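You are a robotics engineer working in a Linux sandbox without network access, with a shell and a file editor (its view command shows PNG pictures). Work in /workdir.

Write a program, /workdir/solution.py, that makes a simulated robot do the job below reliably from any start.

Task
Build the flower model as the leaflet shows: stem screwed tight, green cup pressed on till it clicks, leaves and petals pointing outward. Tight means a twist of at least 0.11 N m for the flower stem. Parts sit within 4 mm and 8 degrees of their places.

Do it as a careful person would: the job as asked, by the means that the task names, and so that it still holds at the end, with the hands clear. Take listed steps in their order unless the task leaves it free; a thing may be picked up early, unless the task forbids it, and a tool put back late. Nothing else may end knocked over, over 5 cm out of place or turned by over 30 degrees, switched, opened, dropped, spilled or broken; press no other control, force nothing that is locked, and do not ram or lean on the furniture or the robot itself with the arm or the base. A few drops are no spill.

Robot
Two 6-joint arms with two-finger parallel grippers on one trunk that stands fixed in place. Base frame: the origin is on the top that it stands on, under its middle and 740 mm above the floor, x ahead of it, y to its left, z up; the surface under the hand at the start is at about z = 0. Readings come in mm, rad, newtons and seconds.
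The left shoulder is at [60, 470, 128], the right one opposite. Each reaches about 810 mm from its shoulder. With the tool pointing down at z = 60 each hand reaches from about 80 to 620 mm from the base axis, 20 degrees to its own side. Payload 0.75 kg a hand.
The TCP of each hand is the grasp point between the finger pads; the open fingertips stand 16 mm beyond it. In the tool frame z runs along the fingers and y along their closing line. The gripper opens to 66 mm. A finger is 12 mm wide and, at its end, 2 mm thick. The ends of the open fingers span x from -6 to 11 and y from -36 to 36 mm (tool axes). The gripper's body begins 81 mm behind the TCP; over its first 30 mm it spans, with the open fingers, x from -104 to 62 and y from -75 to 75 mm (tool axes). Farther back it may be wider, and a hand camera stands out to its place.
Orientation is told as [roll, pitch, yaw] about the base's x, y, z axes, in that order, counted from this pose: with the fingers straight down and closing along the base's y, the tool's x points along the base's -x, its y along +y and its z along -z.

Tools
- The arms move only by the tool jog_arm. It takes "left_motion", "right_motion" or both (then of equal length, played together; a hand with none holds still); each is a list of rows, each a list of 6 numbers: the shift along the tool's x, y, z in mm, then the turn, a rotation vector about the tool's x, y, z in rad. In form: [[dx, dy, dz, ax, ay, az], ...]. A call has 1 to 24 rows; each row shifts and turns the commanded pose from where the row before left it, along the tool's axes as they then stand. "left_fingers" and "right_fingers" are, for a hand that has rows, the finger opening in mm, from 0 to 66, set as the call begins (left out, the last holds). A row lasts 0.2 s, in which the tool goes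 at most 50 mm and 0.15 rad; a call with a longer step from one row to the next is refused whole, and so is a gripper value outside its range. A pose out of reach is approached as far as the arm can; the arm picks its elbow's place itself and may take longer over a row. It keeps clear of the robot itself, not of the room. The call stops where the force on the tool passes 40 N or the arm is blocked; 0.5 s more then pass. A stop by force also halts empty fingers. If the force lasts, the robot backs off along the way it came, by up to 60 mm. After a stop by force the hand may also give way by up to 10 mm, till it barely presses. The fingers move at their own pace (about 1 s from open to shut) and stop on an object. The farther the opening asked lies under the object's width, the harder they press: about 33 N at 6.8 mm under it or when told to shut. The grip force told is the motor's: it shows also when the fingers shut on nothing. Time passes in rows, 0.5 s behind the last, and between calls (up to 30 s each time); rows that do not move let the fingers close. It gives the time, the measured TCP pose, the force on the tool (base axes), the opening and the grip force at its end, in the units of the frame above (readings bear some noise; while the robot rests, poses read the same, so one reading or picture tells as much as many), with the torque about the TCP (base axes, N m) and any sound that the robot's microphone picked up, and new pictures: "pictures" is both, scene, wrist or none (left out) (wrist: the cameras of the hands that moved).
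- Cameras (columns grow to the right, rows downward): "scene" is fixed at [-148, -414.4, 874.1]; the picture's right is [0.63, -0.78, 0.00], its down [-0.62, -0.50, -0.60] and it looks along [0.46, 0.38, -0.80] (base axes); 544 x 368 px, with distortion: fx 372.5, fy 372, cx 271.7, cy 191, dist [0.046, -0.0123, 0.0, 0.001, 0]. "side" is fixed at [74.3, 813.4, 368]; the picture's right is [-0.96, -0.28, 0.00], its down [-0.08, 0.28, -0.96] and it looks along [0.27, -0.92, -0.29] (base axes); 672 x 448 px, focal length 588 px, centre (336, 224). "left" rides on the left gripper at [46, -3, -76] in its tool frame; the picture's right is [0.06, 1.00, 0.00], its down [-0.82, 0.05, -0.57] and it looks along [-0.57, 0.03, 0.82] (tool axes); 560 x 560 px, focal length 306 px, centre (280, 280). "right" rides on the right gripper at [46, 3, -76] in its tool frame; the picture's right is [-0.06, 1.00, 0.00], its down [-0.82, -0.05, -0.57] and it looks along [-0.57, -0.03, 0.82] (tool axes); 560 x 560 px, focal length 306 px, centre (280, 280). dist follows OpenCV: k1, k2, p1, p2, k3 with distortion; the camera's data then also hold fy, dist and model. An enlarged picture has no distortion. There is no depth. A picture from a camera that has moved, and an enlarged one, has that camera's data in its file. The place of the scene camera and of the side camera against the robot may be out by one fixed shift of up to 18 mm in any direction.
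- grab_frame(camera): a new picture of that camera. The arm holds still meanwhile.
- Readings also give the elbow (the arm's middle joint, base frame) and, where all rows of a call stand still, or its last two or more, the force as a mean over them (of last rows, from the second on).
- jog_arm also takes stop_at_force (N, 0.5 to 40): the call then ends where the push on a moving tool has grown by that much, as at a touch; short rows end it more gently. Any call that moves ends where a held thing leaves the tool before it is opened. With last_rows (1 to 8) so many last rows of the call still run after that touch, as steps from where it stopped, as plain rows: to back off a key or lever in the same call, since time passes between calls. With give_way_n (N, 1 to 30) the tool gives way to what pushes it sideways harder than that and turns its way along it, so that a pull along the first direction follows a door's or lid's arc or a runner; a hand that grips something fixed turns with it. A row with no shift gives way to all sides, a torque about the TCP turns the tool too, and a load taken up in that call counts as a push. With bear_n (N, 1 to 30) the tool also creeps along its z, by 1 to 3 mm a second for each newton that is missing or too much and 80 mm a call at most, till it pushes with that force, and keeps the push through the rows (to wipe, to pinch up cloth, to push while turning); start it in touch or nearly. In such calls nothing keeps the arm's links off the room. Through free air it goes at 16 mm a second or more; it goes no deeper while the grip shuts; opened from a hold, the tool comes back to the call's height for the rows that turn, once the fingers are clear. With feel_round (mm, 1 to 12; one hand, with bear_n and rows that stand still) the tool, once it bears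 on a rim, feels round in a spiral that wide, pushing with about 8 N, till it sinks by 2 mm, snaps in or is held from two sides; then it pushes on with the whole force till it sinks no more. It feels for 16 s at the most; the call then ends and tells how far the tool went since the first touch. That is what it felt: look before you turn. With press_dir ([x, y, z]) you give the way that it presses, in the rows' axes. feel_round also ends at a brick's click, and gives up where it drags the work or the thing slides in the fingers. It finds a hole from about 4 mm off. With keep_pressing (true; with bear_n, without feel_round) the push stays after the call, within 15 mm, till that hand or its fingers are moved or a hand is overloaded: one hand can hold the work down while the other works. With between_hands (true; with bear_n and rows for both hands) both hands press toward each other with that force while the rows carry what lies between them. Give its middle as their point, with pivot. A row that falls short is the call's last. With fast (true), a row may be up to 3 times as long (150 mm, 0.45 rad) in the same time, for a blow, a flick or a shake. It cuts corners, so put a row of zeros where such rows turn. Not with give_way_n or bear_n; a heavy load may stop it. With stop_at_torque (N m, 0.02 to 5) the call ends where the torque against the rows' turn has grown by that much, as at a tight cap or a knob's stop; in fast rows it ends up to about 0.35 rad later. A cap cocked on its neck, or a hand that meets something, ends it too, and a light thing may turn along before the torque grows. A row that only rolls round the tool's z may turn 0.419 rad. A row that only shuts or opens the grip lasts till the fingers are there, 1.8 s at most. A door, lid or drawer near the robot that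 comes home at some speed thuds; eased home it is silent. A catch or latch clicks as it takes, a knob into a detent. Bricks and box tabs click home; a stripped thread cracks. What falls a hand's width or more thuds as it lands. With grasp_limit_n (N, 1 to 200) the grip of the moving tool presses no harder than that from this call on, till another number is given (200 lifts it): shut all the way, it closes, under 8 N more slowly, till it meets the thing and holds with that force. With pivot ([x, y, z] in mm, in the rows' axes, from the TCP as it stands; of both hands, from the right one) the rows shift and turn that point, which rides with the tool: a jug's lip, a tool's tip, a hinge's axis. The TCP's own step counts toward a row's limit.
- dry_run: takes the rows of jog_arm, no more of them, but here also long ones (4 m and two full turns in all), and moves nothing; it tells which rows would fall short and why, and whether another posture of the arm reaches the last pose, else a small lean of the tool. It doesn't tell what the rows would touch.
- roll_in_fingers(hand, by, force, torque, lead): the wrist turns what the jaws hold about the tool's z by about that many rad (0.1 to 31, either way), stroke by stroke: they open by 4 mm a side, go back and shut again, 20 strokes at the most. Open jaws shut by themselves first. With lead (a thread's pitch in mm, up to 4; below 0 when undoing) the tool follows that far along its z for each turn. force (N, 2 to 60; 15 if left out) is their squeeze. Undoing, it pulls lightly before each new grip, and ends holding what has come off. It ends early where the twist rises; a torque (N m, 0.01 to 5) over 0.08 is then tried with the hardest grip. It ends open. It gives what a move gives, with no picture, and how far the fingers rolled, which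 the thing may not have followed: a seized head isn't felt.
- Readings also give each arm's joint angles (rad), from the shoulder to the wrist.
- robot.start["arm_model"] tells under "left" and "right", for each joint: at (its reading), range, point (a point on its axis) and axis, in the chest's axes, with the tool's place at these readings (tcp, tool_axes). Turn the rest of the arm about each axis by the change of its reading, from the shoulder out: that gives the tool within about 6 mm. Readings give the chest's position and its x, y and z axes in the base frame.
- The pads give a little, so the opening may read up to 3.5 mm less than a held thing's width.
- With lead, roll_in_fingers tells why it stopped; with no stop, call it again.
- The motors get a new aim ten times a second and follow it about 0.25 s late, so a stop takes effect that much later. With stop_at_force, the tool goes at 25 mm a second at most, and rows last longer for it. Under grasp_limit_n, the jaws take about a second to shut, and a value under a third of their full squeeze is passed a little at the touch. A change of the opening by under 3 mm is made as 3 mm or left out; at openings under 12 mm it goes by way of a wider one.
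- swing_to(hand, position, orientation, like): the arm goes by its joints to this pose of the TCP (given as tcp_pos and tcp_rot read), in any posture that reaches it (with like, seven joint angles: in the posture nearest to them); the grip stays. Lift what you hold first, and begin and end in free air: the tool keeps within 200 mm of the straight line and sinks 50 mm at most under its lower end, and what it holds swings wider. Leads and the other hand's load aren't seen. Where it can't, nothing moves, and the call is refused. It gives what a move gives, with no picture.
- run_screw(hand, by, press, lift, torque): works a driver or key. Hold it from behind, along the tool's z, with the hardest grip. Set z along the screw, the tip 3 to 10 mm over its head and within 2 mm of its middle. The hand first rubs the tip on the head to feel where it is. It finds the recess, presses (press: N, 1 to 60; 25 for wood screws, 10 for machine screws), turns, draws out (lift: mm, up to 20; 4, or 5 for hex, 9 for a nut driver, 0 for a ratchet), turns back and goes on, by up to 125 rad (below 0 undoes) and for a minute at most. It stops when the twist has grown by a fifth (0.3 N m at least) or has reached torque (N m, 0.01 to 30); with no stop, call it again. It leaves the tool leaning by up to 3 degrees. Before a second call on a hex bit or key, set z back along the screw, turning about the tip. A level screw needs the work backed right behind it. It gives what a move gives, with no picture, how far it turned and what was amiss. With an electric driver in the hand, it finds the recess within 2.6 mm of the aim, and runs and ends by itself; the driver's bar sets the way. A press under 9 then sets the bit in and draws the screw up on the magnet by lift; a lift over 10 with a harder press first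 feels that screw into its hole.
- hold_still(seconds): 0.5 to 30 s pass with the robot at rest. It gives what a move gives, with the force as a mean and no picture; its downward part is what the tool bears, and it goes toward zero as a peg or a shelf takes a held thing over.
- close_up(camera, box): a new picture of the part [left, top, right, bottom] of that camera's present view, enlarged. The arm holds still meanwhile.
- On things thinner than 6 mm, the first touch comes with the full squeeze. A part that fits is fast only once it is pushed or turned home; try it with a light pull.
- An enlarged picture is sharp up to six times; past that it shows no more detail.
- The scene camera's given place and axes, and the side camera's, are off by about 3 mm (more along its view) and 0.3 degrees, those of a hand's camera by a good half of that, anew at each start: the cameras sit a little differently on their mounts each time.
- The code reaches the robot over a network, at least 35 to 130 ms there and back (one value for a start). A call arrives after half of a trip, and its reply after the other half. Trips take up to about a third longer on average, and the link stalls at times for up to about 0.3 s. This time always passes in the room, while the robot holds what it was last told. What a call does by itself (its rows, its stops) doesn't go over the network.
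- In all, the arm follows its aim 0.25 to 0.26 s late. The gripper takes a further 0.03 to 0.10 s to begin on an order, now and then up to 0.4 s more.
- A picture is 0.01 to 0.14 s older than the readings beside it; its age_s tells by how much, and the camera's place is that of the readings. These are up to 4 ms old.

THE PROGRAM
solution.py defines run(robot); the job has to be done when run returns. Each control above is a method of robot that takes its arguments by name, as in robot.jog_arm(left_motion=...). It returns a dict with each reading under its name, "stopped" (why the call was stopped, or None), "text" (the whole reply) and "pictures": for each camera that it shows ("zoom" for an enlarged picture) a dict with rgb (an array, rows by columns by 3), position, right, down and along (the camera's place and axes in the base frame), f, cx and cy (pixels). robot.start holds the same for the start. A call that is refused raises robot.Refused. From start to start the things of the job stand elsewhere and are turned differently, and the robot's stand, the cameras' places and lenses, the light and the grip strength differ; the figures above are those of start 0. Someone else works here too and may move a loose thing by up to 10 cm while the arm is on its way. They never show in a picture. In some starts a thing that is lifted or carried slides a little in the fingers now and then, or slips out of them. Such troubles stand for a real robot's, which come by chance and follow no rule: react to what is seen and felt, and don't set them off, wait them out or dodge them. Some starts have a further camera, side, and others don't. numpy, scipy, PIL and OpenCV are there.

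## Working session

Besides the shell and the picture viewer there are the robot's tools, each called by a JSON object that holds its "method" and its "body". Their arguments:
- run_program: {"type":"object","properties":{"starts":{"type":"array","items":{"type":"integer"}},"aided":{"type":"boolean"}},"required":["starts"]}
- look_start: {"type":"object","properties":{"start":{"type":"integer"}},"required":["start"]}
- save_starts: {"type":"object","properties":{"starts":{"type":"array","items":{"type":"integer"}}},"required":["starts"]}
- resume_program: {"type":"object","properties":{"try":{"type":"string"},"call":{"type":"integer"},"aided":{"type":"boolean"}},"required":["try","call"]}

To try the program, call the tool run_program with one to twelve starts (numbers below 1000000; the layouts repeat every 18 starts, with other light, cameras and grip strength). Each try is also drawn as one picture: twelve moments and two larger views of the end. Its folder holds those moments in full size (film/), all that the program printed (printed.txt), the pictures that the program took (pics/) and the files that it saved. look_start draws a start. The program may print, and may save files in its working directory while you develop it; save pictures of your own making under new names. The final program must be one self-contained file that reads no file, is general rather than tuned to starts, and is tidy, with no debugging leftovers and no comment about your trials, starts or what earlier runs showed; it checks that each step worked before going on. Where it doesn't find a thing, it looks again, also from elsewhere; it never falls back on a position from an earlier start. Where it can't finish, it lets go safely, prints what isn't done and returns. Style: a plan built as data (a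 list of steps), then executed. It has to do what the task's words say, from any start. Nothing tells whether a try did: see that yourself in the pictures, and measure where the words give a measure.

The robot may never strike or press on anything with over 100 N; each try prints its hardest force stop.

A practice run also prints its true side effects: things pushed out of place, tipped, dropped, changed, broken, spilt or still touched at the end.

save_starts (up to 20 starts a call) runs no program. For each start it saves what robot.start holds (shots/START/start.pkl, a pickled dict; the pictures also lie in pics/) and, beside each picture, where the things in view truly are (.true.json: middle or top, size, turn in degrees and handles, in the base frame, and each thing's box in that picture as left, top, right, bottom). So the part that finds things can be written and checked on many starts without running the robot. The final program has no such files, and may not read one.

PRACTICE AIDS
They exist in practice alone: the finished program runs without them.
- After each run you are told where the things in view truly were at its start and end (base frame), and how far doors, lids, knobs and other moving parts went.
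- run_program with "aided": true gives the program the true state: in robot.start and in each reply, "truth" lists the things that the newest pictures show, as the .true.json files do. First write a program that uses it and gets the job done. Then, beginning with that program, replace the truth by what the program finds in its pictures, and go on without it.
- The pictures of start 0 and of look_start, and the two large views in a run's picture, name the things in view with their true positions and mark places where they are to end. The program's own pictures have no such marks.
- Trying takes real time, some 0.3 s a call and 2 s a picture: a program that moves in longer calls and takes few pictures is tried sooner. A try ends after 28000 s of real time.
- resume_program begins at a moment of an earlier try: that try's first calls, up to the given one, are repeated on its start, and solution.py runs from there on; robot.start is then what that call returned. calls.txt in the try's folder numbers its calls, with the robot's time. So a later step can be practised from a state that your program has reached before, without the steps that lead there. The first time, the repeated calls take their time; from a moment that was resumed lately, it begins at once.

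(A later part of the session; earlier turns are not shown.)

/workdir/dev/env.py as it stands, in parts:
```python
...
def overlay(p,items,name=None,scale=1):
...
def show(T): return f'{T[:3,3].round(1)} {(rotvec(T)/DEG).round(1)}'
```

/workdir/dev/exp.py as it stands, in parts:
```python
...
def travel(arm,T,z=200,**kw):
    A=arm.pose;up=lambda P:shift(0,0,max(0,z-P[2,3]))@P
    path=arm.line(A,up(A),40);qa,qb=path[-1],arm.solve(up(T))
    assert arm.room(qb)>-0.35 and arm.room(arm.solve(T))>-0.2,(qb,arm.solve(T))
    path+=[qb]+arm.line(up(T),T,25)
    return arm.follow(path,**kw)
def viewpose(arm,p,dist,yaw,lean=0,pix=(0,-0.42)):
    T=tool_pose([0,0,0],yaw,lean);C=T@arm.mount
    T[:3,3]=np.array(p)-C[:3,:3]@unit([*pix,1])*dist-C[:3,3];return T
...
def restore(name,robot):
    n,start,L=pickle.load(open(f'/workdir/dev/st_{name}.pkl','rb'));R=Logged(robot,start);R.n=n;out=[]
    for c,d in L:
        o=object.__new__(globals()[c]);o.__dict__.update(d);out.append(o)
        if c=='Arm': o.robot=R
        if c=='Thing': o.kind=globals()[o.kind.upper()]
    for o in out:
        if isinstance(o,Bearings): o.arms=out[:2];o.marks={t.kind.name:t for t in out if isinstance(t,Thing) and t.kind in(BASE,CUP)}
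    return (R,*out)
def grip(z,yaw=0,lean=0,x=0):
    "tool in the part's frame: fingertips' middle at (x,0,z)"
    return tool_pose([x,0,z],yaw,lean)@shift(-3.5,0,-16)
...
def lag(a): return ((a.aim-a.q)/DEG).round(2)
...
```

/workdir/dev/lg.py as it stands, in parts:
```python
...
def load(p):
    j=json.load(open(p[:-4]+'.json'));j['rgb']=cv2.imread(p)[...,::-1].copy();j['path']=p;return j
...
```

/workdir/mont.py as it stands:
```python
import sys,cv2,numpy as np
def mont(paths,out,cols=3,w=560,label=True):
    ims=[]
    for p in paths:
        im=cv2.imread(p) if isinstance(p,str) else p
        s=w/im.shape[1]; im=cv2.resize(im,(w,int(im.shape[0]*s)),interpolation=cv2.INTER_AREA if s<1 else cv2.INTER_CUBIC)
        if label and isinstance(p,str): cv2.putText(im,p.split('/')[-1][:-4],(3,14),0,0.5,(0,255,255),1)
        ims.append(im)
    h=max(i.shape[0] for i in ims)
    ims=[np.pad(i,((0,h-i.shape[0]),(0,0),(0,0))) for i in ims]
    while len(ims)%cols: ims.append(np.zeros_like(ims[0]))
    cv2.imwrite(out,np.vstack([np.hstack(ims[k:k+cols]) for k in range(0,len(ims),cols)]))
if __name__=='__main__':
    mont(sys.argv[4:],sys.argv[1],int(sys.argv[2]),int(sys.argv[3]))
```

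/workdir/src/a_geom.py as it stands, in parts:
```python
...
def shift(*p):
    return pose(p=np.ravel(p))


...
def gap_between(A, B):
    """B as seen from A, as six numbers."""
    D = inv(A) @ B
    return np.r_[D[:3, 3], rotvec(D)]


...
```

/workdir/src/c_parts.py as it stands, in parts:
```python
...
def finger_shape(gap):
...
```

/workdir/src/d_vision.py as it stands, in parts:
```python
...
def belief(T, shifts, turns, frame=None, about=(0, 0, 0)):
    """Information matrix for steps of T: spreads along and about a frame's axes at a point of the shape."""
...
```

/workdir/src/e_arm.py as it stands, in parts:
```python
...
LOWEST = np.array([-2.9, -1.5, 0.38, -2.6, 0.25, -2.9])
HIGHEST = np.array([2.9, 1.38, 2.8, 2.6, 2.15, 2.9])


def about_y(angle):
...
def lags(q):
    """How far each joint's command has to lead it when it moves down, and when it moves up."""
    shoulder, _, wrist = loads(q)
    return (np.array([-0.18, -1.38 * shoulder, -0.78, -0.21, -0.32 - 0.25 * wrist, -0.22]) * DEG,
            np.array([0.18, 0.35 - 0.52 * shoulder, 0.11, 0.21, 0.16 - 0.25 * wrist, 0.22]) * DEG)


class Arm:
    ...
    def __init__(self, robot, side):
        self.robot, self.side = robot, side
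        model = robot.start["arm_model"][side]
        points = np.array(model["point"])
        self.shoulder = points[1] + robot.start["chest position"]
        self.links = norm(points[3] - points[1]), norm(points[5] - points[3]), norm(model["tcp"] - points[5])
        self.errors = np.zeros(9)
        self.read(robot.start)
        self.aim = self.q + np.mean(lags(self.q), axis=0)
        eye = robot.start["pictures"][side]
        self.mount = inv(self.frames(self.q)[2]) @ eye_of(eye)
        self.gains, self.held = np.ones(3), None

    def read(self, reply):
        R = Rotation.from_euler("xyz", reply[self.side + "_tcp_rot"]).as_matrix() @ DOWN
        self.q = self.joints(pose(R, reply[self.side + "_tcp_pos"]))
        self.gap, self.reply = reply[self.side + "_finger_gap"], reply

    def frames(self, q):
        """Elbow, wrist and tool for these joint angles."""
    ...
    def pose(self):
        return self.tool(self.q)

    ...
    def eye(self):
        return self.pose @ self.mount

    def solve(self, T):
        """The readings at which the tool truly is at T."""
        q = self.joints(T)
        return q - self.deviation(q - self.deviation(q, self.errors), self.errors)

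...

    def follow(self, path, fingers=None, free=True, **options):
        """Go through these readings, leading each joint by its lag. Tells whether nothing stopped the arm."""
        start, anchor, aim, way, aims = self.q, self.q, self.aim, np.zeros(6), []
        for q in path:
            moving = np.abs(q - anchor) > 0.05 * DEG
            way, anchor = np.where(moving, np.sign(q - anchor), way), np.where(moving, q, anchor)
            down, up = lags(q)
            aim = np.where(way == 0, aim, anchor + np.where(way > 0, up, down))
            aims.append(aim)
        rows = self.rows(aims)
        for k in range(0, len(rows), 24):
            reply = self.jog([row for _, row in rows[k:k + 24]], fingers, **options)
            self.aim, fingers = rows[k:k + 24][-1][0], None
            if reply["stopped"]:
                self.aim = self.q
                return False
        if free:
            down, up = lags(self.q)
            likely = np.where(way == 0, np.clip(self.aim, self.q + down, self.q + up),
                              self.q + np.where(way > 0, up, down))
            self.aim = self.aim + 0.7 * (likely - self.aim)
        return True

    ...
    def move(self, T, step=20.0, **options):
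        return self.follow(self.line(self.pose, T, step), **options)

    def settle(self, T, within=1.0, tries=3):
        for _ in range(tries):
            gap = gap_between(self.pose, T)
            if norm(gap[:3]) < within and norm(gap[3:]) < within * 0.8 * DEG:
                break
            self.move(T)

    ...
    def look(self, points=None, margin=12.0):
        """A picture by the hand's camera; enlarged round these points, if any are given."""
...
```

```bash
cd /workdir; cat > dev/m_k2.py <<'E'
exec(open('/workdir/dev/env.py').read())
class Fake: pass
r=Fake();r.start=pickle.load(open(f'/workdir/shots/0/start.pkl','rb'));a=Arm(r,'left')
D=pickle.load(open('/workdir/dev/k.pkl','rb'))
E=[];Tq=[];G=[];Tq2=[]
for aim,q,F,M in D:
    T=a.frames(q)[2];J=np.array([gap_between(T,a.frames(q+d)[2])/1e-5 for d in np.eye(6)*1e-5]).T
    W=np.r_[T[:3,:3].T@F/1000,T[:3,:3].T@M];E.append((aim-q-np.mean(lags(q),0))/DEG);Tq.append(-J.T@W)
    print(np.array(F),np.array(M),E[-1],Tq[-1],a.frames(aim)[2][:3,3]-T[:3,3])
E,Tq=np.array(E),np.array(Tq)
for j in range(6):
    c=np.polyfit(E[:,j],Tq[:,j],1);print(j,'Nm/rad',c[0]/DEG,c[1],np.corrcoef(E[:,j],Tq[:,j])[0,1])
E
python dev/m_k2.py
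```

```text
[-2.2  2.7 20.3] [ 0.47  0.22 -0.06] [-0.06  1.74  0.69 -0.02 -0.78 -0.08] [ 0.45  8.14  3.61  0.13 -1.15 -0.06] [-0.64  0.2  -6.77]
[-0.7  1.  18.8] [0.27 0.38 0.02] [ 0.14  1.96  0.95 -0.18 -0.37 -0.12] [-0.13 10.    5.47 -0.12  0.39  0.02] [-1.35  2.71 -9.95]
[-7.3  7.1 25.3] [0.37 0.28 0.02] [ 0.27  3.09  1.1  -0.19 -0.33  0.13] [ 0.17 12.76  4.92 -0.09 -0.92 -0.01] [ -2.72   5.96 -21.86]
[-2.2  0.9 26.7] [0.32 0.44 0.02] [ 0.26  2.67  1.33  0.27 -0.38 -0.44] [ 0.52 14.31  7.79  0.06  0.67  0.03] [ -2.09   6.86 -18.97]
[-10.6  11.2  22.3] [-0.08  0.14  0.02] [ 0.13  2.99  0.78  0.03 -0.23  0.55] [-0.09 10.98  2.74  0.02 -1.69  0.06] [ -2.08   4.21 -19.09]
[-8.6  7.7 20.6] [-0.01 -0.06  0.  ] [ 0.32  2.68  0.88 -0.35  0.01  0.36] [ 0.49 10.51  3.44 -0.02 -1.03 -0.01] [ -2.04   5.32 -16.82]
[-1.9  1.3 25.2] [ 0.41  0.34 -0.04] [ 0.59  2.47  1.46 -0.26 -0.49  0.27] [ 0.3  13.48  7.21 -0.07  0.44 -0.06] [ -0.74   7.98 -17.55]
[-0.6 -0.4 17.9] [ 0.18  0.18 -0.03] [ 0.43  1.98  1.39  0.12 -0.08 -0.57] [ 0.43  9.85  5.69  0.04  0.72 -0.03] [ -1.09   7.69 -12.79]
[-13.2  13.4  25.5] [0.01 0.19 0.08] [ 0.15  3.22  0.93 -0.11 -0.56  0.53] [ 0.04 12.38  2.71  0.11 -2.35  0.11] [ -2.45   4.18 -21.93]
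[ 2.3 -1.6 13.7] [-0.14  0.03  0.02] [ 0.16  2.13  1.02 -0.09  0.93  0.09] [-0.33  8.12  5.48 -0.14  1.34  0.06] [ -4.35   6.78 -12.94]
[ 5.7 -8.  16.9] [ 0.2   0.12 -0.01] [ 0.51  1.82  1.81 -0.7   0.16  0.4 ] [ 0.83 10.33  8.39  0.    2.6  -0.03] [ -4.05   8.72 -13.94]
[-3.6  4.3 17.7] [-0.22 -0.04  0.05] [ 0.39  2.53  1.43  0.12  0.09 -0.06] [-0.27  9.64  4.41 -0.05  0.07  0.09] [ -2.56   8.86 -18.45]
[-2.6  2.2 31.1] [0.44 0.39 0.02] [ 0.35  2.9   1.67 -0.11 -0.63 -0.08] [ 0.17 16.72  8.86 -0.06  0.58  0.  ] [ -3.19   7.82 -22.95]
[ 0.5 -0.1 15.1] [-0.29 -0.08  0.01] [ 0.02  2.35  1.05 -0.26  1.08  0.36] [-0.18  8.88  5.48 -0.02  1.22  0.06] [ -6.48   6.28 -15.59]
[-6.9  4.  29. ] [ 0.45  0.34 -0.06] [ 0.39  2.92  1.66 -0.07 -0.85 -0.12] [ 1.3  15.15  6.92  0.17 -0.29 -0.09] [ -2.34   7.63 -22.95]
[ 7.2 -7.9 15.8] [0.06 0.18 0.05] [ 0.29  1.62  1.76 -0.17  0.48  0.23] [ 0.12  9.91  8.43 -0.1   2.82  0.07] [ -4.67   8.64 -12.13]
[-4.8  4.8 20.4] [-0.18  0.03  0.05] [ 0.28  3.02  0.97  0.02  0.68 -0.04] [ 0.02 11.02  4.94 -0.   -0.01  0.1 ] [ -3.77   8.3  -21.26]
[-4.2 10.5 17.1] [-0.11  0.08  0.03] [-0.18  1.91  0.83  0.53 -0.22 -0.65] [ 0.32  8.48  2.38  0.12 -0.49  0.08] [-1.63  2.46 -9.53]
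[-0.9  3.  19.7] [ 0.37  0.07 -0.01] [-0.04  1.68  1.22 -0.19 -0.23  0.1 ] [-0.05 10.36  5.53 -0.1   0.82 -0.04] [-2.21  4.28 -9.8 ]
[-1.5  4.5 14.7] [-0.2  -0.07  0.01] [ 0.03  1.9   0.77 -0.15  0.75  0.01] [-0.02  7.98  3.82 -0.01  0.62  0.01] [ -1.79   5.34 -10.47]
[-1.4  5.4 20.1] [0.19 0.19 0.05] [-0.17  2.08  1.08  0.42 -0.01 -0.31] [-0.27 10.5   5.01 -0.05  0.5   0.09] [ -2.41   4.76 -12.94]
[-3.4 12.9 23. ] [-0.03 -0.09 -0.07] [-0.18  2.93  0.92 -0.4   0.35  0.42] [-0.43 11.64  3.82 -0.25 -0.34 -0.1 ] [ -4.72   6.21 -20.94]
[-3.5  9.6 28.2] [0.27 0.22 0.07] [ 0.15  2.83  1.73  1.08 -0.77 -0.83] [ 0.07 14.52  6.29  0.04  0.32  0.11] [  0.67   8.92 -23.  ]
[ 1.  -0.6 21.9] [ 0.33  0.02 -0.05] [-0.08  2.1   1.35  0.16  0.24 -0.17] [-0.38 12.13  7.7  -0.24  1.82 -0.09] [ -2.84   7.25 -15.35]
[ 1.4 -2.5 12.4] [-0.3  -0.01 -0.01] [-0.27  1.53  1.23  0.53  0.73 -0.46] [-0.29  7.56  5.56 -0.06  1.89  0.04] [-3.74  6.56 -9.63]
[-5.2 15.  28. ] [0.43 0.06 0.  ] [-0.19  3.28  0.79 -0.08 -0.11  0.03] [ 0.08 13.79  4.35 -0.1  -0.69 -0.04] [ -3.75   4.93 -22.95]
[ 0.   1.  19.5] [0.16 0.19 0.12] [-0.04  2.19  1.35  0.3   0.4   0.34] [-0.3  10.73  6.38  0.05  1.39  0.16] [ -2.36   8.12 -16.48]
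[-5.1 15.3 25.7] [ 0.02 -0.11 -0.03] [-0.21  3.18  0.73  0.22  0.22 -0.2 ] [-0.   12.91  3.89 -0.11 -0.57 -0.08] [ -3.56   5.44 -22.05]
[-2.1  3.6 24.5] [0.11 0.11 0.04] [-0.01  2.62  1.69  0.67 -0.06 -0.7 ] [ 0.44 13.32  7.22  0.16  1.4   0.07] [ -2.     9.76 -21.93]
[ 0.8  0.5 26.7] [0.3  0.18 0.12] [-0.58  2.56  1.68  0.51  0.1  -0.26] [-0.64 14.75  9.09 -0.09  2.16  0.13] [ -7.61   8.25 -21.64]
[-1.1 -0.1 15.2] [-0.28 -0.14 -0.01] [-0.11  2.17  0.95  0.03  1.33 -0.01] [ 0.62  8.87  5.58 -0.01  1.61 -0.02] [ -3.58   8.31 -15.07]
[-0.4  2.1 24.6] [ 0.38  0.01 -0.02] [-0.47  2.26  1.51 -0.11 -0.37  0.06] [-0.15 13.31  7.62 -0.13  1.46 -0.07] [ -6.8    5.21 -16.9 ]
[-4.4 15.9 24.9] [-0.06  0.06  0.01] [-0.5   3.07  1.18  0.41 -0.03 -0.34] [-0.52 12.41  3.49 -0.11 -0.71  0.04] [ -6.34   6.2  -23.23]
[ 0.8  1.4 19.7] [0.35 0.12 0.  ] [ 0.07  2.24  0.44 -0.31 -0.35  0.13] [-0.86 10.53  5.38 -0.48 -0.34 -0.01] [-0.67  0.21 -8.75]
[-3.7  4.5 23.2] [0.09 0.31 0.16] [-0.18  2.58  0.85  0.29 -0.69  0.63] [-0.4  11.97  5.05  0.06 -1.31  0.16] [ -2.     0.99 -14.1 ]
[-0.9  0.8 26. ] [0.24 0.4  0.05] [-0.01  2.75  0.7   0.38 -0.33 -0.07] [ 0.   13.9   7.02  0.09 -0.48  0.05] [ -1.17   2.94 -14.98]
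[-7.9  7.1 16.2] [-0.3   0.12  0.11] [ 0.14  2.84 -0.49  0.38  1.02  0.71] [ 0.33  8.05  2.14  0.42 -1.97  0.11] [ 0.43  3.47 -9.57]
[ 2.  -3.2 21.9] [ 0.02  0.46 -0.07] [ 0.25  2.24  1.3   0.19 -0.61 -0.96] [ 0.5  12.25  7.13  0.31  0.48 -0.07] [ -0.37   4.78 -12.94]
[ 4.4 -2.7 24.5] [ 0.1   0.36 -0.08] [-0.07  2.5   1.47  0.37 -0.28 -0.72] [-0.65 13.83  8.41 -0.23  0.92 -0.08] [ -4.01   5.03 -16.55]
[-13.4  16.4  27.8] [ 0.32  0.2  -0.02] [-0.42  3.71  0.32 -0.5  -0.59  0.06] [-0.91 12.96  2.35 -0.44 -4.53 -0.02] [ -5.73  -2.34 -22.31]
[ 3.5 -4.9 28.9] [0.09 0.42 0.14] [ 0.16  2.56  2.32  0.43 -0.79  0.71] [ 0.34 16.4   9.93  0.33  1.08  0.14] [ -3.92   8.51 -21.33]
[-7.8  9.  21.8] [-0.06 -0.17 -0.09] [ 0.08  3.02  1.09 -0.4   0.17 -0.61] [-0.24 11.08  3.5  -0.24 -2.04 -0.09] [ -5.33   4.8  -19.61]
[-12.8  13.5  25.4] [-0.2   0.26  0.07] [-0.02  3.13  0.91  0.48 -0.61  0.55] [-0.12 12.22  2.62  0.26 -3.59  0.08] [ -1.5    3.67 -19.66]
[-7.3  7.3 19.8] [-0.3   0.07  0.06] [-0.04  2.89  0.35  0.01  0.65  0.26] [ 0.07 10.15  3.34  0.25 -1.79  0.07] [ -3.63   3.34 -14.5 ]
[-11.4  13.8  24.6] [ 0.04 -0.12 -0.02] [-0.13  3.23  0.89 -0.12 -0.56 -0.28] [-0.72 11.93  2.67 -0.37 -3.41 -0.02] [ -3.97   1.77 -20.51]
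[ 4.1 -2.9 21.6] [ 0.1   0.34 -0.05] [-0.22  2.31  1.43  0.2  -0.2  -0.7 ] [-0.48 12.27  7.45 -0.1   0.8  -0.05] [ -5.12   3.35 -14.46]
[-7.8  7.5 19.7] [-0.3   0.12  0.04] [ 0.15  2.79  0.72  0.49  0.17 -0.07] [ 0.21 10.01  3.15  0.32 -1.95  0.05] [ -1.01   5.63 -15.31]
[-3.9  4.3 14.2] [-0.3  -0.01  0.12] [-0.08  2.22  0.76  0.41  0.51  0.69] [-0.21  7.55  2.91  0.13 -0.91  0.13] [-2.93  4.08 -9.95]
[ 6.3 -6.7 22.5] [0.05 0.31 0.03] [-0.06  2.7   1.13  0.28  0.45  0.23] [ 0.01 13.27  9.07  0.03  1.85  0.03] [ -4.96   5.88 -16.86]
0 Nm/rad 57.90720275420903 -0.04562947154575614 0.5966061471192405
1 Nm/rad 137.54382096072487 5.426867565676369 0.5260172282056618
2 Nm/rad 200.52475671810632 1.574159330313614 0.768784570640708
3 Nm/rad 14.742122992823047 -0.038419043290722765 0.47626455030732784
4 Nm/rad 53.24562183411745 -0.033553933459194295 0.3171551903518712
5 Nm/rad 3.5190780006487756 0.02323975055598323 0.3567928926640164
```

```bash
cd /workdir; cat > dev/m_k2.py <<'E'
exec(open('/workdir/dev/env.py').read())
class Fake: pass
r=Fake();r.start=pickle.load(open(f'/workdir/shots/0/start.pkl','rb'));a=Arm(r,'left')
D=pickle.load(open('/workdir/dev/k.pkl','rb'))
E=[];TF=[];TM=[];TW=[];Q=[]
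for aim,q,F,M in D:
    T=a.frames(q)[2];J=np.array([gap_between(T,a.frames(q+d)[2])/1e-5 for d in np.eye(6)*1e-5]).T
    Jw=np.array([(a.frames(q+d)[1]-a.frames(q)[1])/1e-5 for d in np.eye(6)*1e-5]).T
    E.append((aim-q-np.mean(lags(q),0))/DEG);TF.append(-J[:3].T@T[:3,:3].T@F/1000);TM.append(-J[3:].T@T[:3,:3].T@M);TW.append(-Jw.T@F/1000);Q.append(q)
E,TF,TM,TW,Q=map(np.array,(E,TF,TM,TW,Q))
print(Q[[0,16,33]])
for j in range(6):
    for nm,A in(('F,M',np.c_[TF[:,j],TM[:,j],np.ones(len(E))]),('W,M',np.c_[TW[:,j],TM[:,j],np.ones(len(E))]),('F',np.c_[TF[:,j],np.ones(len(E))])):
        c=np.linalg.lstsq(A,E[:,j],rcond=None)[0];print(j,nm,c.round(3),'res %.3f sd %.3f'%(np.std(A@c-E[:,j]),E[:,j].std()))
E
python dev/m_k2.py
```

```text
[[-1.14  0.64  1.46 -0.    1.03 -0.44]
 [-0.82  0.86  1.09  0.08  0.9  -0.15]
 [-0.81  1.    0.8   0.01  1.31 -1.5 ]]
0 F,M [0.35 0.44 0.04] res 0.205 sd 0.255
0 W,M [0.36 0.52 0.03] res 0.208 sd 0.255
0 F [0.35 0.03] res 0.207 sd 0.255
1 F,M [0.2  1.32 0.41] res 0.364 sd 0.500
1 W,M [0.19 0.89 0.49] res 0.193 sd 0.500
1 F [0.1  1.37] res 0.436 sd 0.500
2 F,M [0.18 0.31 0.16] res 0.297 sd 0.467
2 W,M [ 0.15 -0.12  0.26] res 0.411 sd 0.467
2 F [0.16 0.23] res 0.304 sd 0.467
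3 F,M [ 0.19  1.55 -0.  ] res 0.273 sd 0.342
3 W,M [ 0.    1.55 -0.02] res 0.274 sd 0.342
3 F [0.2  0.11] res 0.341 sd 0.342
4 F,M [0.15 1.8  0.24] res 0.290 sd 0.542
4 W,M [0.   1.52 0.22] res 0.371 sd 0.542
4 F [ 0.06 -0.03] res 0.532 sd 0.542
5 F,M [ 0.    2.07 -0.07] res 0.398 sd 0.426
5 W,M [ 0.    2.07 -0.07] res 0.398 sd 0.426
5 F [ 0.   -0.02] res 0.426 sd 0.426
```

```bash
cd /workdir; python - <<'E'
import re
s=open('src/e_arm.py').read()
s=s.replace('''HIGHEST = np.array([2.9, 1.38, 2.8, 2.6, 2.15, 2.9])
''','''HIGHEST = np.array([2.9, 1.38, 2.8, 2.6, 2.15, 2.9])
STIFFNESS = np.array([300, 300, 300, 30, 30, 10]) * 1000.0
''')
s=s.replace('''    def follow(self, path, fingers=None, free=True, **options):
        """Go through these readings, leading each joint by its lag. Tells whether nothing stopped the arm."""
        start, anchor, aim, way, aims = self.q, self.q, self.aim, np.zeros(6), []
        for q in path:
            moving = np.abs(q - anchor) > 0.05 * DEG
            way, anchor = np.where(moving, np.sign(q - anchor), way), np.where(moving, q, anchor)
            down, up = lags(q)
            aim = np.where(way == 0, aim, anchor + np.where(way > 0, up, down))
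            aims.append(aim)
        rows = self.rows(aims)
''','''    def bend(self, force, at):
        """How far the joints' commands have to lead for a point of the tool to push with this force."""
        spot = lambda q: put(self.frames(q)[2], at)
        return np.array([spot(self.q + d) - spot(self.q) for d in np.eye(6) * 1e-4]) @ force / 1e-4 / STIFFNESS

    def follow(self, path, fingers=None, free=True, push=0.0, **options):
        """Go through these readings, leading each joint by its lag. Tells whether nothing stopped the arm."""
        anchor, aim, way, aims = self.q, self.aim - self.push, np.zeros(6), []
        for k, q in enumerate(path):
            moving = np.abs(q - anchor) > 0.05 * DEG
            way, anchor = np.where(moving, np.sign(q - anchor), way), np.where(moving, q, anchor)
            down, up = lags(q)
            aim = np.where(way == 0, aim, anchor + np.where(way > 0, up, down))
            aims.append(aim + self.push + (push - self.push) * min(1, (k + 1) / min(len(path), 3)))
        rows, self.push = self.rows(aims), push
''')
s=s.replace('''                self.aim = self.q
                return False
        if free:''','''                self.aim, self.push = self.q, 0.0
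                return False
        if free and not np.any(push):''')
s=s.replace("self.gains, self.held = np.ones(3), None","self.gains, self.held, self.push = np.ones(3), None, 0.0")
open('src/e_arm.py','w').write(s)
s=open('dev/exp.py').read()
s=s.replace("if c=='Arm': o.robot=R","if c=='Arm': o.robot=R;o.push=getattr(o,'push',0.0)")
s+='''
def spiral(a,G,push,r0,r1,turns,per=8,tip=None):
    n=int(turns*per);path=[]
    for k in range(n):
        r=r0+(r1-r0)*k/(n-1);t=2*math.pi*k/per
        path.append(a.solve(shift(r*math.cos(t),r*math.sin(t),0)@G))
    return a.follow(path,push=push)
'''
open('dev/exp.py','w').write(s)
E
cat > solution.py <<'E'
exec(open('/workdir/dev/exp.py').read())
def run(robot):
    R,L,a,B,base,cup=restore('leaf',robot);seat=a.seat
    T=viewpose(L,seat[:3,3]+[0,0,20],280,-90*DEG,40*DEG);print(show(T),L.solve(T))
    travel(L,T,200)
    rel=inv(grip(4,180*DEG,10*DEG))
    def watch(rel,touch=False):
        P=L.look(put(base.pose,np.array([[70,0,0],[-70,0,0],[0,70,0],[0,-130,70]])),5)
        fb=fit([P],BASE.shape,base.pose,5,belief(base.pose,4,1*DEG),others=[(STEM.shape,base.pose)])
        T=fb.pose@inv(base.pose)@a.pose@rel
        if touch: T[2,3]=fb.pose[2,3]+14.2
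        fl=fit([P],LEAF.shape,T,5,belief(T,(4,4,0.3 if touch else 4),4*DEG,about=(0,0,-14)),others=[(STEM.shape,fb.pose),(finger_shape(a.gap),fb.pose@inv(base.pose)@a.pose)])
        overlay(P,[(BASE.shape,fb.pose),(LEAF.shape,fl.pose),(STEM.shape,fb.pose)],f'w{R.n}.png')
        D=inv(fb.pose@LEAF_SEATS[1])@fl.pose
        print(R.n,'watch %.2f %.2f'%(fb.score,fl.score),show(D@shift(0,0,-14)),'reck',show(inv(seat)@a.pose@rel@shift(0,0,-14)))
        L.look(put(seat,[[0,0,0],[0,0,40]]),10)
        return inv(a.pose)@seat@D
    goal=lambda x,y,z,tilt=(0,0,0):seat@shift(x,y,z)@pose(rot(np.array(tilt)*DEG))@shift(0,0,14)@inv(rel)
    here=lambda:show(inv(seat)@a.pose@rel@shift(0,0,-14))
    down=lambda f:a.bend(-Z*f,put(rel,[0,0,-14]))
    a.move(goal(3,0,4),5);a.settle(goal(3,0,4),0.7);a.move(goal(3,0,-2),2,push=down(3));rel=watch(rel,True)
    for tilt in((0,0,0),(4,4,0)):
      for off in((0,0),(1.2,0),(0,1.2),(-1.2,-1.2),(0,-2),(2,1)):
        a.move(shift(0,0,4-(inv(seat)@a.pose@rel)[2,3]+14)@a.pose,3);G=goal(*off,3,tilt);a.move(G,3);a.settle(G,0.6);h=here()
        G=goal(*off,0,tilt);a.move(G,1.5,push=down(4));t=here()
        spiral(a,G,down(4),0.5,2.8,3);print(tilt,off,h,'touch',t,'spiral',here())
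      watch(rel)
E
```

```text
(no output)
```

{"method": "resume_program", "body": {"try": "014_start0", "call": 209}}

```text
start 0: the program ran to its end; ended at 413 s after 91 calls; force stops 0; side effects: flower leaf1 is still touched; picture: runs/017_start0/film.png
truly, at the start (base frame, mm): flower model base middle [338.0, -11.0, 26.0], turned 87.0 degrees; model petal middle [213.0, 347.0, 5.0], turned 25.0 degrees; model petal middle [345.0, 284.0, 35.0], turned -90.0 degrees; model petal middle [430.0, 284.0, 35.0], turned -90.0 degrees; model petal middle [300.0, 164.0, 35.0], turned -90.0 degrees; model petal middle [390.0, 164.0, 35.0], turned -90.0 degrees; model leaf middle [460.0, -340.0, 41.0], turned -90.0 degrees; model leaf middle [341.0, -431.0, 3.0], turned -166.0 degrees; model stamen middle [253.0, -195.0, 44.0], turned -90.0 degrees; model stamen middle [253.0, -237.0, 44.0], turned -90.0 degrees; model stamen middle [253.0, -279.0, 44.0], turned -90.0 degrees; model stamen middle [253.0, -321.0, 44.0], turned -90.0 degrees; model stamen middle [253.0, -363.0, 44.0], turned -90.0 degrees; model pistil middle [278.0, -137.0, 47.0], turned 37.0 degrees; flower stem middle [305.0, -230.0, 67.0], turned -90.0 degrees; sepal cup middle [400.0, -195.0, 34.0], turned -90.0 degrees
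truly, at the end (base frame, mm): flower model base middle [340.0, -12.0, 26.0], turned 85.0 degrees; model petal middle [213.0, 348.0, 5.0], turned 25.0 degrees; model petal middle [345.0, 284.0, 35.0], turned -90.0 degrees; model petal middle [430.0, 284.0, 35.0], turned -90.0 degrees; model petal middle [300.0, 164.0, 35.0], turned -90.0 degrees; model petal middle [390.0, 164.0, 35.0], turned -90.0 degrees; model leaf middle [353.0, -101.0, 55.0], turned -81.0 degrees; model leaf middle [341.0, -431.0, 3.0], turned -166.0 degrees; model stamen middle [253.0, -195.0, 44.0], turned -90.0 degrees; model stamen middle [253.0, -237.0, 44.0], turned -90.0 degrees; model stamen middle [253.0, -279.0, 44.0], turned -90.0 degrees; model stamen middle [253.0, -321.0, 44.0], turned -90.0 degrees; model stamen middle [253.0, -363.0, 44.0], turned -90.0 degrees; model pistil middle [278.0, -137.0, 47.0], turned 37.0 degrees; flower stem middle [340.0, -12.0, 91.0], turned 61.0 degrees; sepal cup middle [400.0, -195.0, 34.0], turned -90.0 degrees
[349.7  85.9 196.4] [104.1 104.1 -37.9] [-0.73  0.32  1.49 -0.62  0.94  1.14]
216 watch 0.83 0.66 [ 7.1 -2.6  0.3] [-3.5 -8.5  7.4] reck [ 4.1 -1.  -0.8] [ 0.   0.2 -0.1]
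(0, 0, 0) (0, 0) [-0.2  0.3  3.1] [-0.   0.2 -0.1] touch [ 2.7 -0.2  0. ] [ 0.1 -0.2  0.2] spiral [ 1.5 -2.9 -0.8] [-0.2 -0.2  0.9]
(0, 0, 0) (1.2, 0) [ 1.5 -0.4  2.8] [-0.2 -0.2  0. ] touch [ 1.  -1.5 -1.4] [ 0.  -0.4  0.4] spiral [ 0.9 -2.6 -1.3] [-0.2  0.   0.6]
(0, 0, 0) (0, 1.2) [0.3 1.5 3. ] [ 0.  -0.1  0.1] touch [ 1.2 -0.2 -1.2] [-0.1 -0.2  0.1] spiral [ 0.8 -0.7 -1.3] [-0.3 -0.1  0.5]
(0, 0, 0) (-1.2, -1.2) [-1.7 -1.3  3.5] [-0.  -0.1 -0.2] touch [-2.5 -3.   0.4] [-0.4  0.2  0.1] spiral [ 0.9 -2.8 -1.3] [-0.6 -0.1  0.3]
(0, 0, 0) (0, -2) [-1.7 -1.1  3.8] [0.2 0.1 0.3] touch [-0.2 -3.5 -0.1] [-0.2  0.1 -0.1] spiral [ 1.2 -3.1 -0.9] [-0.4  0.2  0.4]
(0, 0, 0) (2, 1) [1.9 1.8 2.8] [ 0.2  0.  -0.2] touch [ 2.1  0.4 -0.4] [-0.1 -0.1  0.2] spiral [ 1.3 -2.9 -0.9] [-0.4 -0.3  0.9]
256 watch 0.80 0.96 [ 1.9 -3.3 -1.5] [1.7 0.6 2.5] reck [ 1.3 -2.9 -0.9] [-0.4 -0.3  0.9]
(4, 4, 0) (0, 0) [0.7 0.2 4. ] [3.9 4.  0.1] touch [ 0.9 -0.8 -1.6] [ 3.9  3.7 -0. ] spiral [ 0.9 -2.7 -1.6] [3.7 3.8 0.6]
(4, 4, 0) (1.2, 0) [1.1 1.  4.3] [ 4.   4.2 -0.1] touch [ 1.3 -0.3 -1.6] [4.4 3.5 0.7] spiral [ 1.8 -2.9 -1.1] [3.8 3.6 0.6]
(4, 4, 0) (0, 1.2) [-0.3  0.9  2.8] [ 4.   4.  -0.2] touch [-1.2 -0.   0.3] [3.8 3.9 0.4] spiral [ 1.3 -2.1 -1.3] [3.4 3.7 0.7]
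(4, 4, 0) (-1.2, -1.2) [-1.7 -0.7  4.3] [ 4.1  4.1 -0.1] touch [-0.7 -2.7 -0.3] [3.8 3.8 0.2] spiral [ 1.4 -2.6 -1.4] [4.  3.8 0.4]
(4, 4, 0) (0, -2) [ 0.9 -2.3  2.9] [3.8 3.8 0.1] touch [ 1.3 -2.5 -1.5] [4.  3.8 0.2] spiral [ 1.4 -2.6 -1.4] [3.8 4.  0.5]
(4, 4, 0) (2, 1) [3.7 1.3 1.6] [ 3.9  3.7 -0.6] touch [ 2.3  0.5 -0.6] [3.9 4.  0.2] spiral [ 1.3 -2.7 -1.4] [3.7 3.9 0.9]
299 watch 0.36 0.76 [ 1.5 -1.5 -0.9] [5.8 5.  0.7] reck [ 1.3 -2.7 -1.4] [3.7 3.9 0.9]
```

```bash
cd /workdir; rm -f v/*.png; python mont.py v/a.png 3 520 runs/017_start0/w*.png $(ls runs/017_start0/pics/*zoom.png | sed -n '2p;4p;6p')
```

```text
(no output)
```

View /workdir/v/a.png

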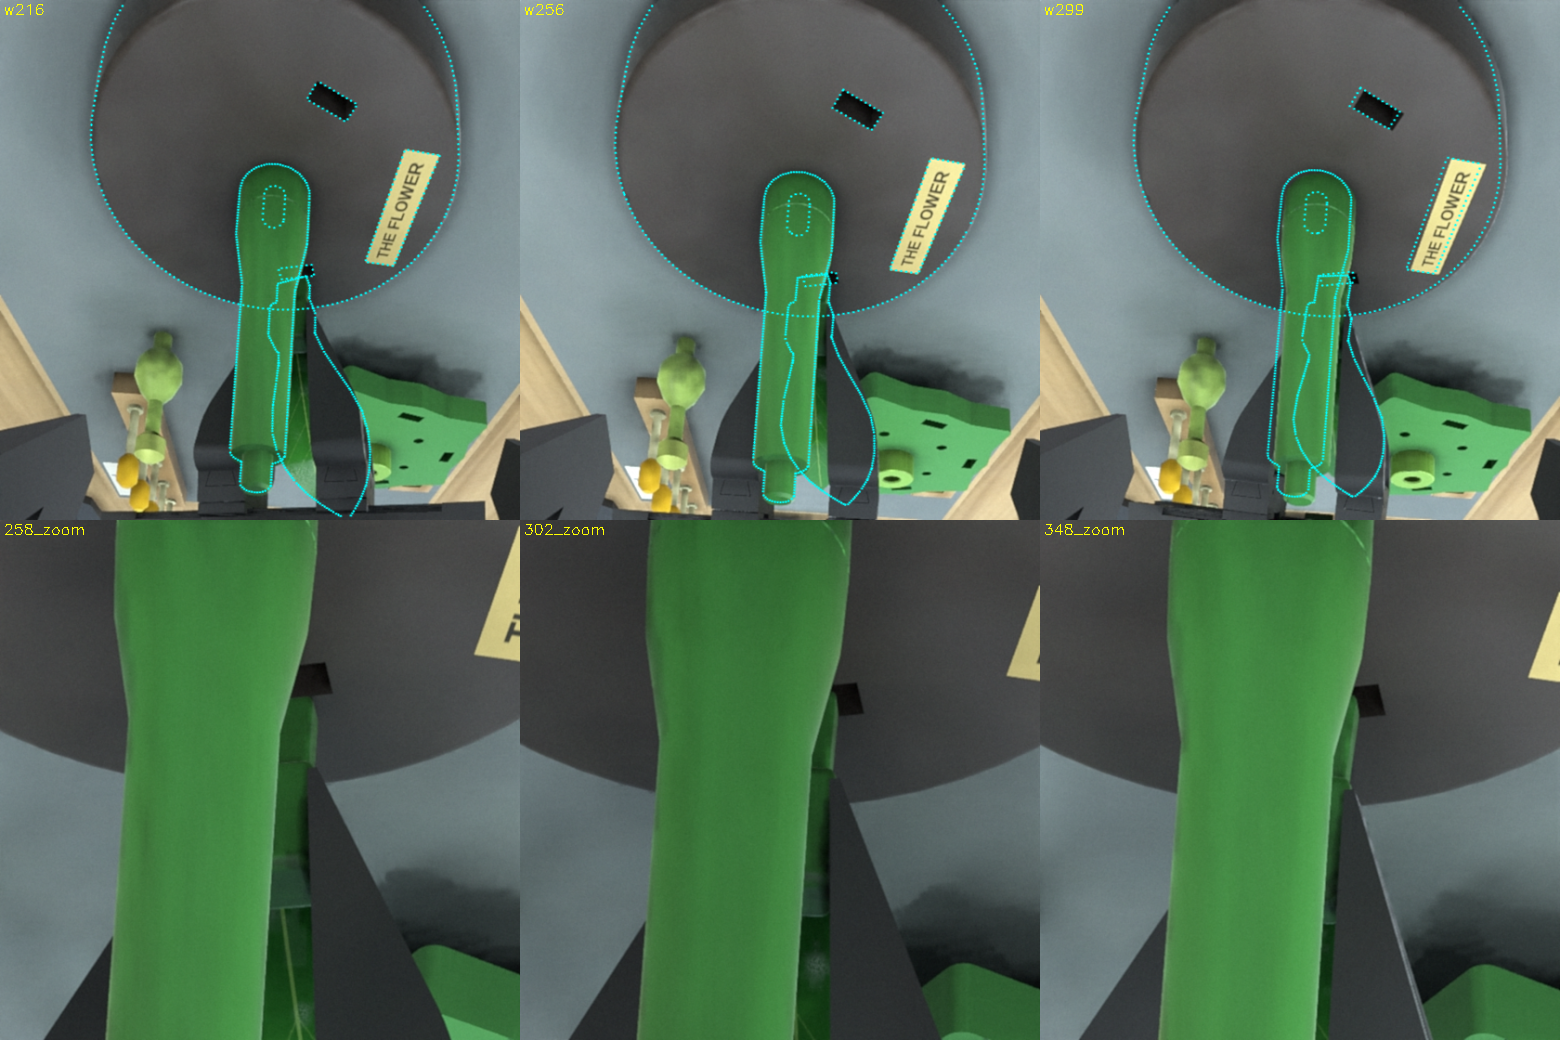

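```bash
cd /workdir; cat > solution.py <<'E'
exec(open('/workdir/dev/exp.py').read())
def run(robot):
    R,L,a,B,base,cup=restore('leaf',robot);seat=a.seat
    T=viewpose(L,seat[:3,3]+[0,0,20],260,-25*DEG,35*DEG);print(show(T),L.solve(T))
    travel(L,T,200)
    rel=inv(grip(4,180*DEG,10*DEG))
    def watch(rel,touch=False):
        P=L.look(put(base.pose,np.array([[70,0,0],[-70,0,0],[0,70,0],[0,-130,70]])),5);Q=a.look();sc=[]
        for p in(P,Q):
            fb=fit([p],BASE.shape,base.pose,5,belief(base.pose,4,1*DEG),others=[(STEM.shape,base.pose),(LEAF.shape,a.pose@rel)])
            C=base.pose@inv(fb.pose);p.eye=C@p.eye;p.screens=[(s,C@t) for s,t in p.screens];sc+=[round(fb.score,2),fb.seen,show(inv(base.pose)@fb.pose)]
        T=a.pose@rel
        if touch: T[2,3]=seat[2,3]+14.2
        P.screens.append((finger_shape(a.gap),a.pose))
        fl=fit([P,Q],LEAF.shape,T,5,belief(T,(4,4,0.3 if touch else 4),4*DEG,about=(0,0,-14)),others=[(STEM.shape,base.pose)])
        for p,n in((P,'w'),(Q,'x')): overlay(p,[(BASE.shape,base.pose),(LEAF.shape,fl.pose),(STEM.shape,base.pose)],f'{n}{R.n}.png')
        D=inv(seat)@fl.pose
        print(R.n,'watch',sc,'%.2f'%fl.score,show(D@shift(0,0,-14)),'reck',show(inv(seat)@a.pose@rel@shift(0,0,-14)))
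        L.look(put(seat,[[0,0,0],[0,0,40]]),10)
        return inv(a.pose)@seat@D
    goal=lambda x,y,z,tilt=(0,0,0):seat@shift(x,y,z)@pose(rot(np.array(tilt)*DEG))@shift(0,0,14)@inv(rel)
    here=lambda:show(inv(seat)@a.pose@rel@shift(0,0,-14))
    down=lambda f:a.bend(-Z*f,put(rel,[0,0,-14]))
    a.move(goal(3,0,4),5);a.settle(goal(3,0,4),0.7);a.move(goal(3,0,-2),2,push=down(3));rel=watch(rel,True)
    for tilt in((0,0,0),(4,4,0)):
      for off in((0,0),(1.2,0),(0,1.2),(-1.2,-1.2),(0,-2),(2,1)):
        a.move(shift(0,0,4-(inv(seat)@a.pose@rel)[2,3]+14)@a.pose,3);G=goal(*off,3,tilt);a.move(G,3);a.settle(G,0.6);h=here()
        G=goal(*off,0,tilt);a.move(G,1.5,push=down(4));t=here()
        spiral(a,G,down(4),0.5,2.8,3);print(tilt,off,'touch',t,'spiral',here())
      watch(rel)
E
```

```text
(no output)
```

{"method": "resume_program", "body": {"try": "014_start0", "call": 209}}

```text
start 0: the program ran to its end; ended at 414 s after 95 calls; force stops 0; side effects: flower leaf1 is still touched; picture: runs/018_start0/film.png
truly, at the start (base frame, mm): flower model base middle [338.0, -11.0, 26.0], turned 87.0 degrees; model petal middle [213.0, 347.0, 5.0], turned 25.0 degrees; model petal middle [345.0, 284.0, 35.0], turned -90.0 degrees; model petal middle [430.0, 284.0, 35.0], turned -90.0 degrees; model petal middle [300.0, 164.0, 35.0], turned -90.0 degrees; model petal middle [390.0, 164.0, 35.0], turned -90.0 degrees; model leaf middle [460.0, -340.0, 41.0], turned -90.0 degrees; model leaf middle [341.0, -431.0, 3.0], turned -166.0 degrees; model stamen middle [253.0, -195.0, 44.0], turned -90.0 degrees; model stamen middle [253.0, -237.0, 44.0], turned -90.0 degrees; model stamen middle [253.0, -279.0, 44.0], turned -90.0 degrees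; model stamen middle [253.0, -321.0, 44.0], turned -90.0 degrees; model stamen middle [253.0, -363.0, 44.0], turned -90.0 degrees; model pistil middle [278.0, -137.0, 47.0], turned 37.0 degrees; flower stem middle [305.0, -230.0, 67.0], turned -90.0 degrees; sepal cup middle [400.0, -195.0, 34.0], turned -90.0 degrees
truly, at the end (base frame, mm): flower model base middle [339.0, -13.0, 26.0], turned 85.0 degrees; model petal middle [213.0, 348.0, 5.0], turned 25.0 degrees; model petal middle [345.0, 284.0, 35.0], turned -90.0 degrees; model petal middle [430.0, 284.0, 35.0], turned -90.0 degrees; model petal middle [300.0, 164.0, 35.0], turned -90.0 degrees; model petal middle [390.0, 164.0, 35.0], turned -90.0 degrees; model leaf middle [358.0, -98.0, 66.0], turned -67.0 degrees; model leaf middle [341.0, -431.0, 3.0], turned -166.0 degrees; model stamen middle [253.0, -195.0, 44.0], turned -90.0 degrees; model stamen middle [253.0, -237.0, 44.0], turned -90.0 degrees; model stamen middle [253.0, -279.0, 44.0], turned -90.0 degrees; model stamen middle [253.0, -321.0, 44.0], turned -90.0 degrees; model stamen middle [253.0, -363.0, 44.0], turned -90.0 degrees; model pistil middle [278.0, -137.0, 47.0], turned 37.0 degrees; flower stem middle [339.0, -13.0, 91.0], turned 61.0 degrees; sepal cup middle [400.0, -195.0, 34.0], turned -90.0 degrees
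[249.5  -5.  194.3] [ 31.5 142.1  -9.9] [-1.38  0.47  1.24  0.57  1.1  -1.1 ]
216 watch [np.float64(0.71), 230, '[ 1.7 -0.8 -0.8] [-0.  -0.1  0. ]', np.float64(0.85), 74, '[0.1 0.4 0.2] [ 0.1 -0.2 -0.3]'] 0.48 [ 5.  -0.7 -0.4] [-12.6   1.   -8.2] reck [ 3.3 -1.3 -0.9] [-0.1 -0.1 -0.1]
(0, 0, 0) (0, 0) touch [ 1.5 -0.5  0.3] [-0.1 -0.3 -0.1] spiral [ 0.9 -1.2 -0.2] [-0.5 -0.3  0.2]
(0, 0, 0) (1.2, 0) touch [ 2.1 -0.   0.1] [ 0.2 -0.4  0.2] spiral [ 1.3 -1.5  0.1] [-0.1  0.1  0.6]
(0, 0, 0) (0, 1.2) touch [0.5 1.7 0.2] [ 0.2 -0.1  0.2] spiral [-0.  -0.3 -1.7] [-0.4  0.1  0.3]
(0, 0, 0) (-1.2, -1.2) touch [ 0.2 -0.5 -1.8] [-0.4 -0.  -0.1] spiral [ 0.3 -0.5 -1.9] [-0.7 -0.1 -0.2]
(0, 0, 0) (0, -2) touch [ 0.3 -2.5  0.4] [ 0.1  0.1 -0.1] spiral [ 1.1 -1.2  0. ] [0.1 0.1 0.1]
(0, 0, 0) (2, 1) touch [2.8 0.8 0.2] [-0.1 -0.2  0. ] spiral [ 2.8 -0.7  0.5] [-0.4 -0.1  0.3]
259 watch [np.float64(0.67), 227, '[ 1.3 -2.9  4.4] [-0.4 -0.4 -0.1]', np.float64(0.78), 97, '[ 0.  -2.9  1.6] [ 0.4 -0.1  0.1]'] 0.46 [ 1.  -2.9  2.8] [-4.2  0.8 -0.5] reck [ 2.8 -0.7  0.5] [-0.4 -0.1  0.3]
(4, 4, 0) (0, 0) touch [0.9 0.2 0. ] [4.1 4.  0. ] spiral [ 0.2  0.1 -2.2] [4.  4.1 0. ]
(4, 4, 0) (1.2, 0) touch [ 0.9 -1.1 -0. ] [3.9 3.8 0.2] spiral [ 1.3 -1.6  0.4] [3.6 4.  0.3]
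(4, 4, 0) (0, 1.2) touch [ 0.3 -0.2 -0.3] [3.8 3.9 0.3] spiral [ 0.2  0.2 -2. ] [3.6 4.2 0.1]
(4, 4, 0) (-1.2, -1.2) touch [-0.7 -1.9  0.6] [ 3.8  3.9 -0.2] spiral [ 0.4 -0.1 -1.6] [3.7 3.9 0.1]
(4, 4, 0) (0, -2) touch [ 1.2 -2.1  0.8] [ 3.8  4.1 -0.1] spiral [ 1.7 -4.1  0.6] [3.5 4.2 0.2]
(4, 4, 0) (2, 1) touch [2.7 1.  0.6] [ 4.   3.8 -0.1] spiral [2.7 0.4 0.7] [3.7 3.9 0.2]
303 watch [np.float64(0.69), 228, '[ 1.1 -2.3  4.2] [-0.4 -0.3  0. ]', np.float64(0.71), 97, '[ 0.4 -1.3  0.9] [ 0.4  0.  -0.1]'] 0.43 [ 1.3 -0.7  2.3] [ 0.7  4.9 -2.2] reck [2.7 0.4 0.7] [3.7 3.9 0.2]
```

```bash
cd /workdir; rm -f v/*.png; python mont.py v/a.png 3 520 runs/018_start0/[wx]*.png $(ls runs/018_start0/pics/*zoom.png | sed -n '2p;4p;6p')
```

```text
(no output)
```

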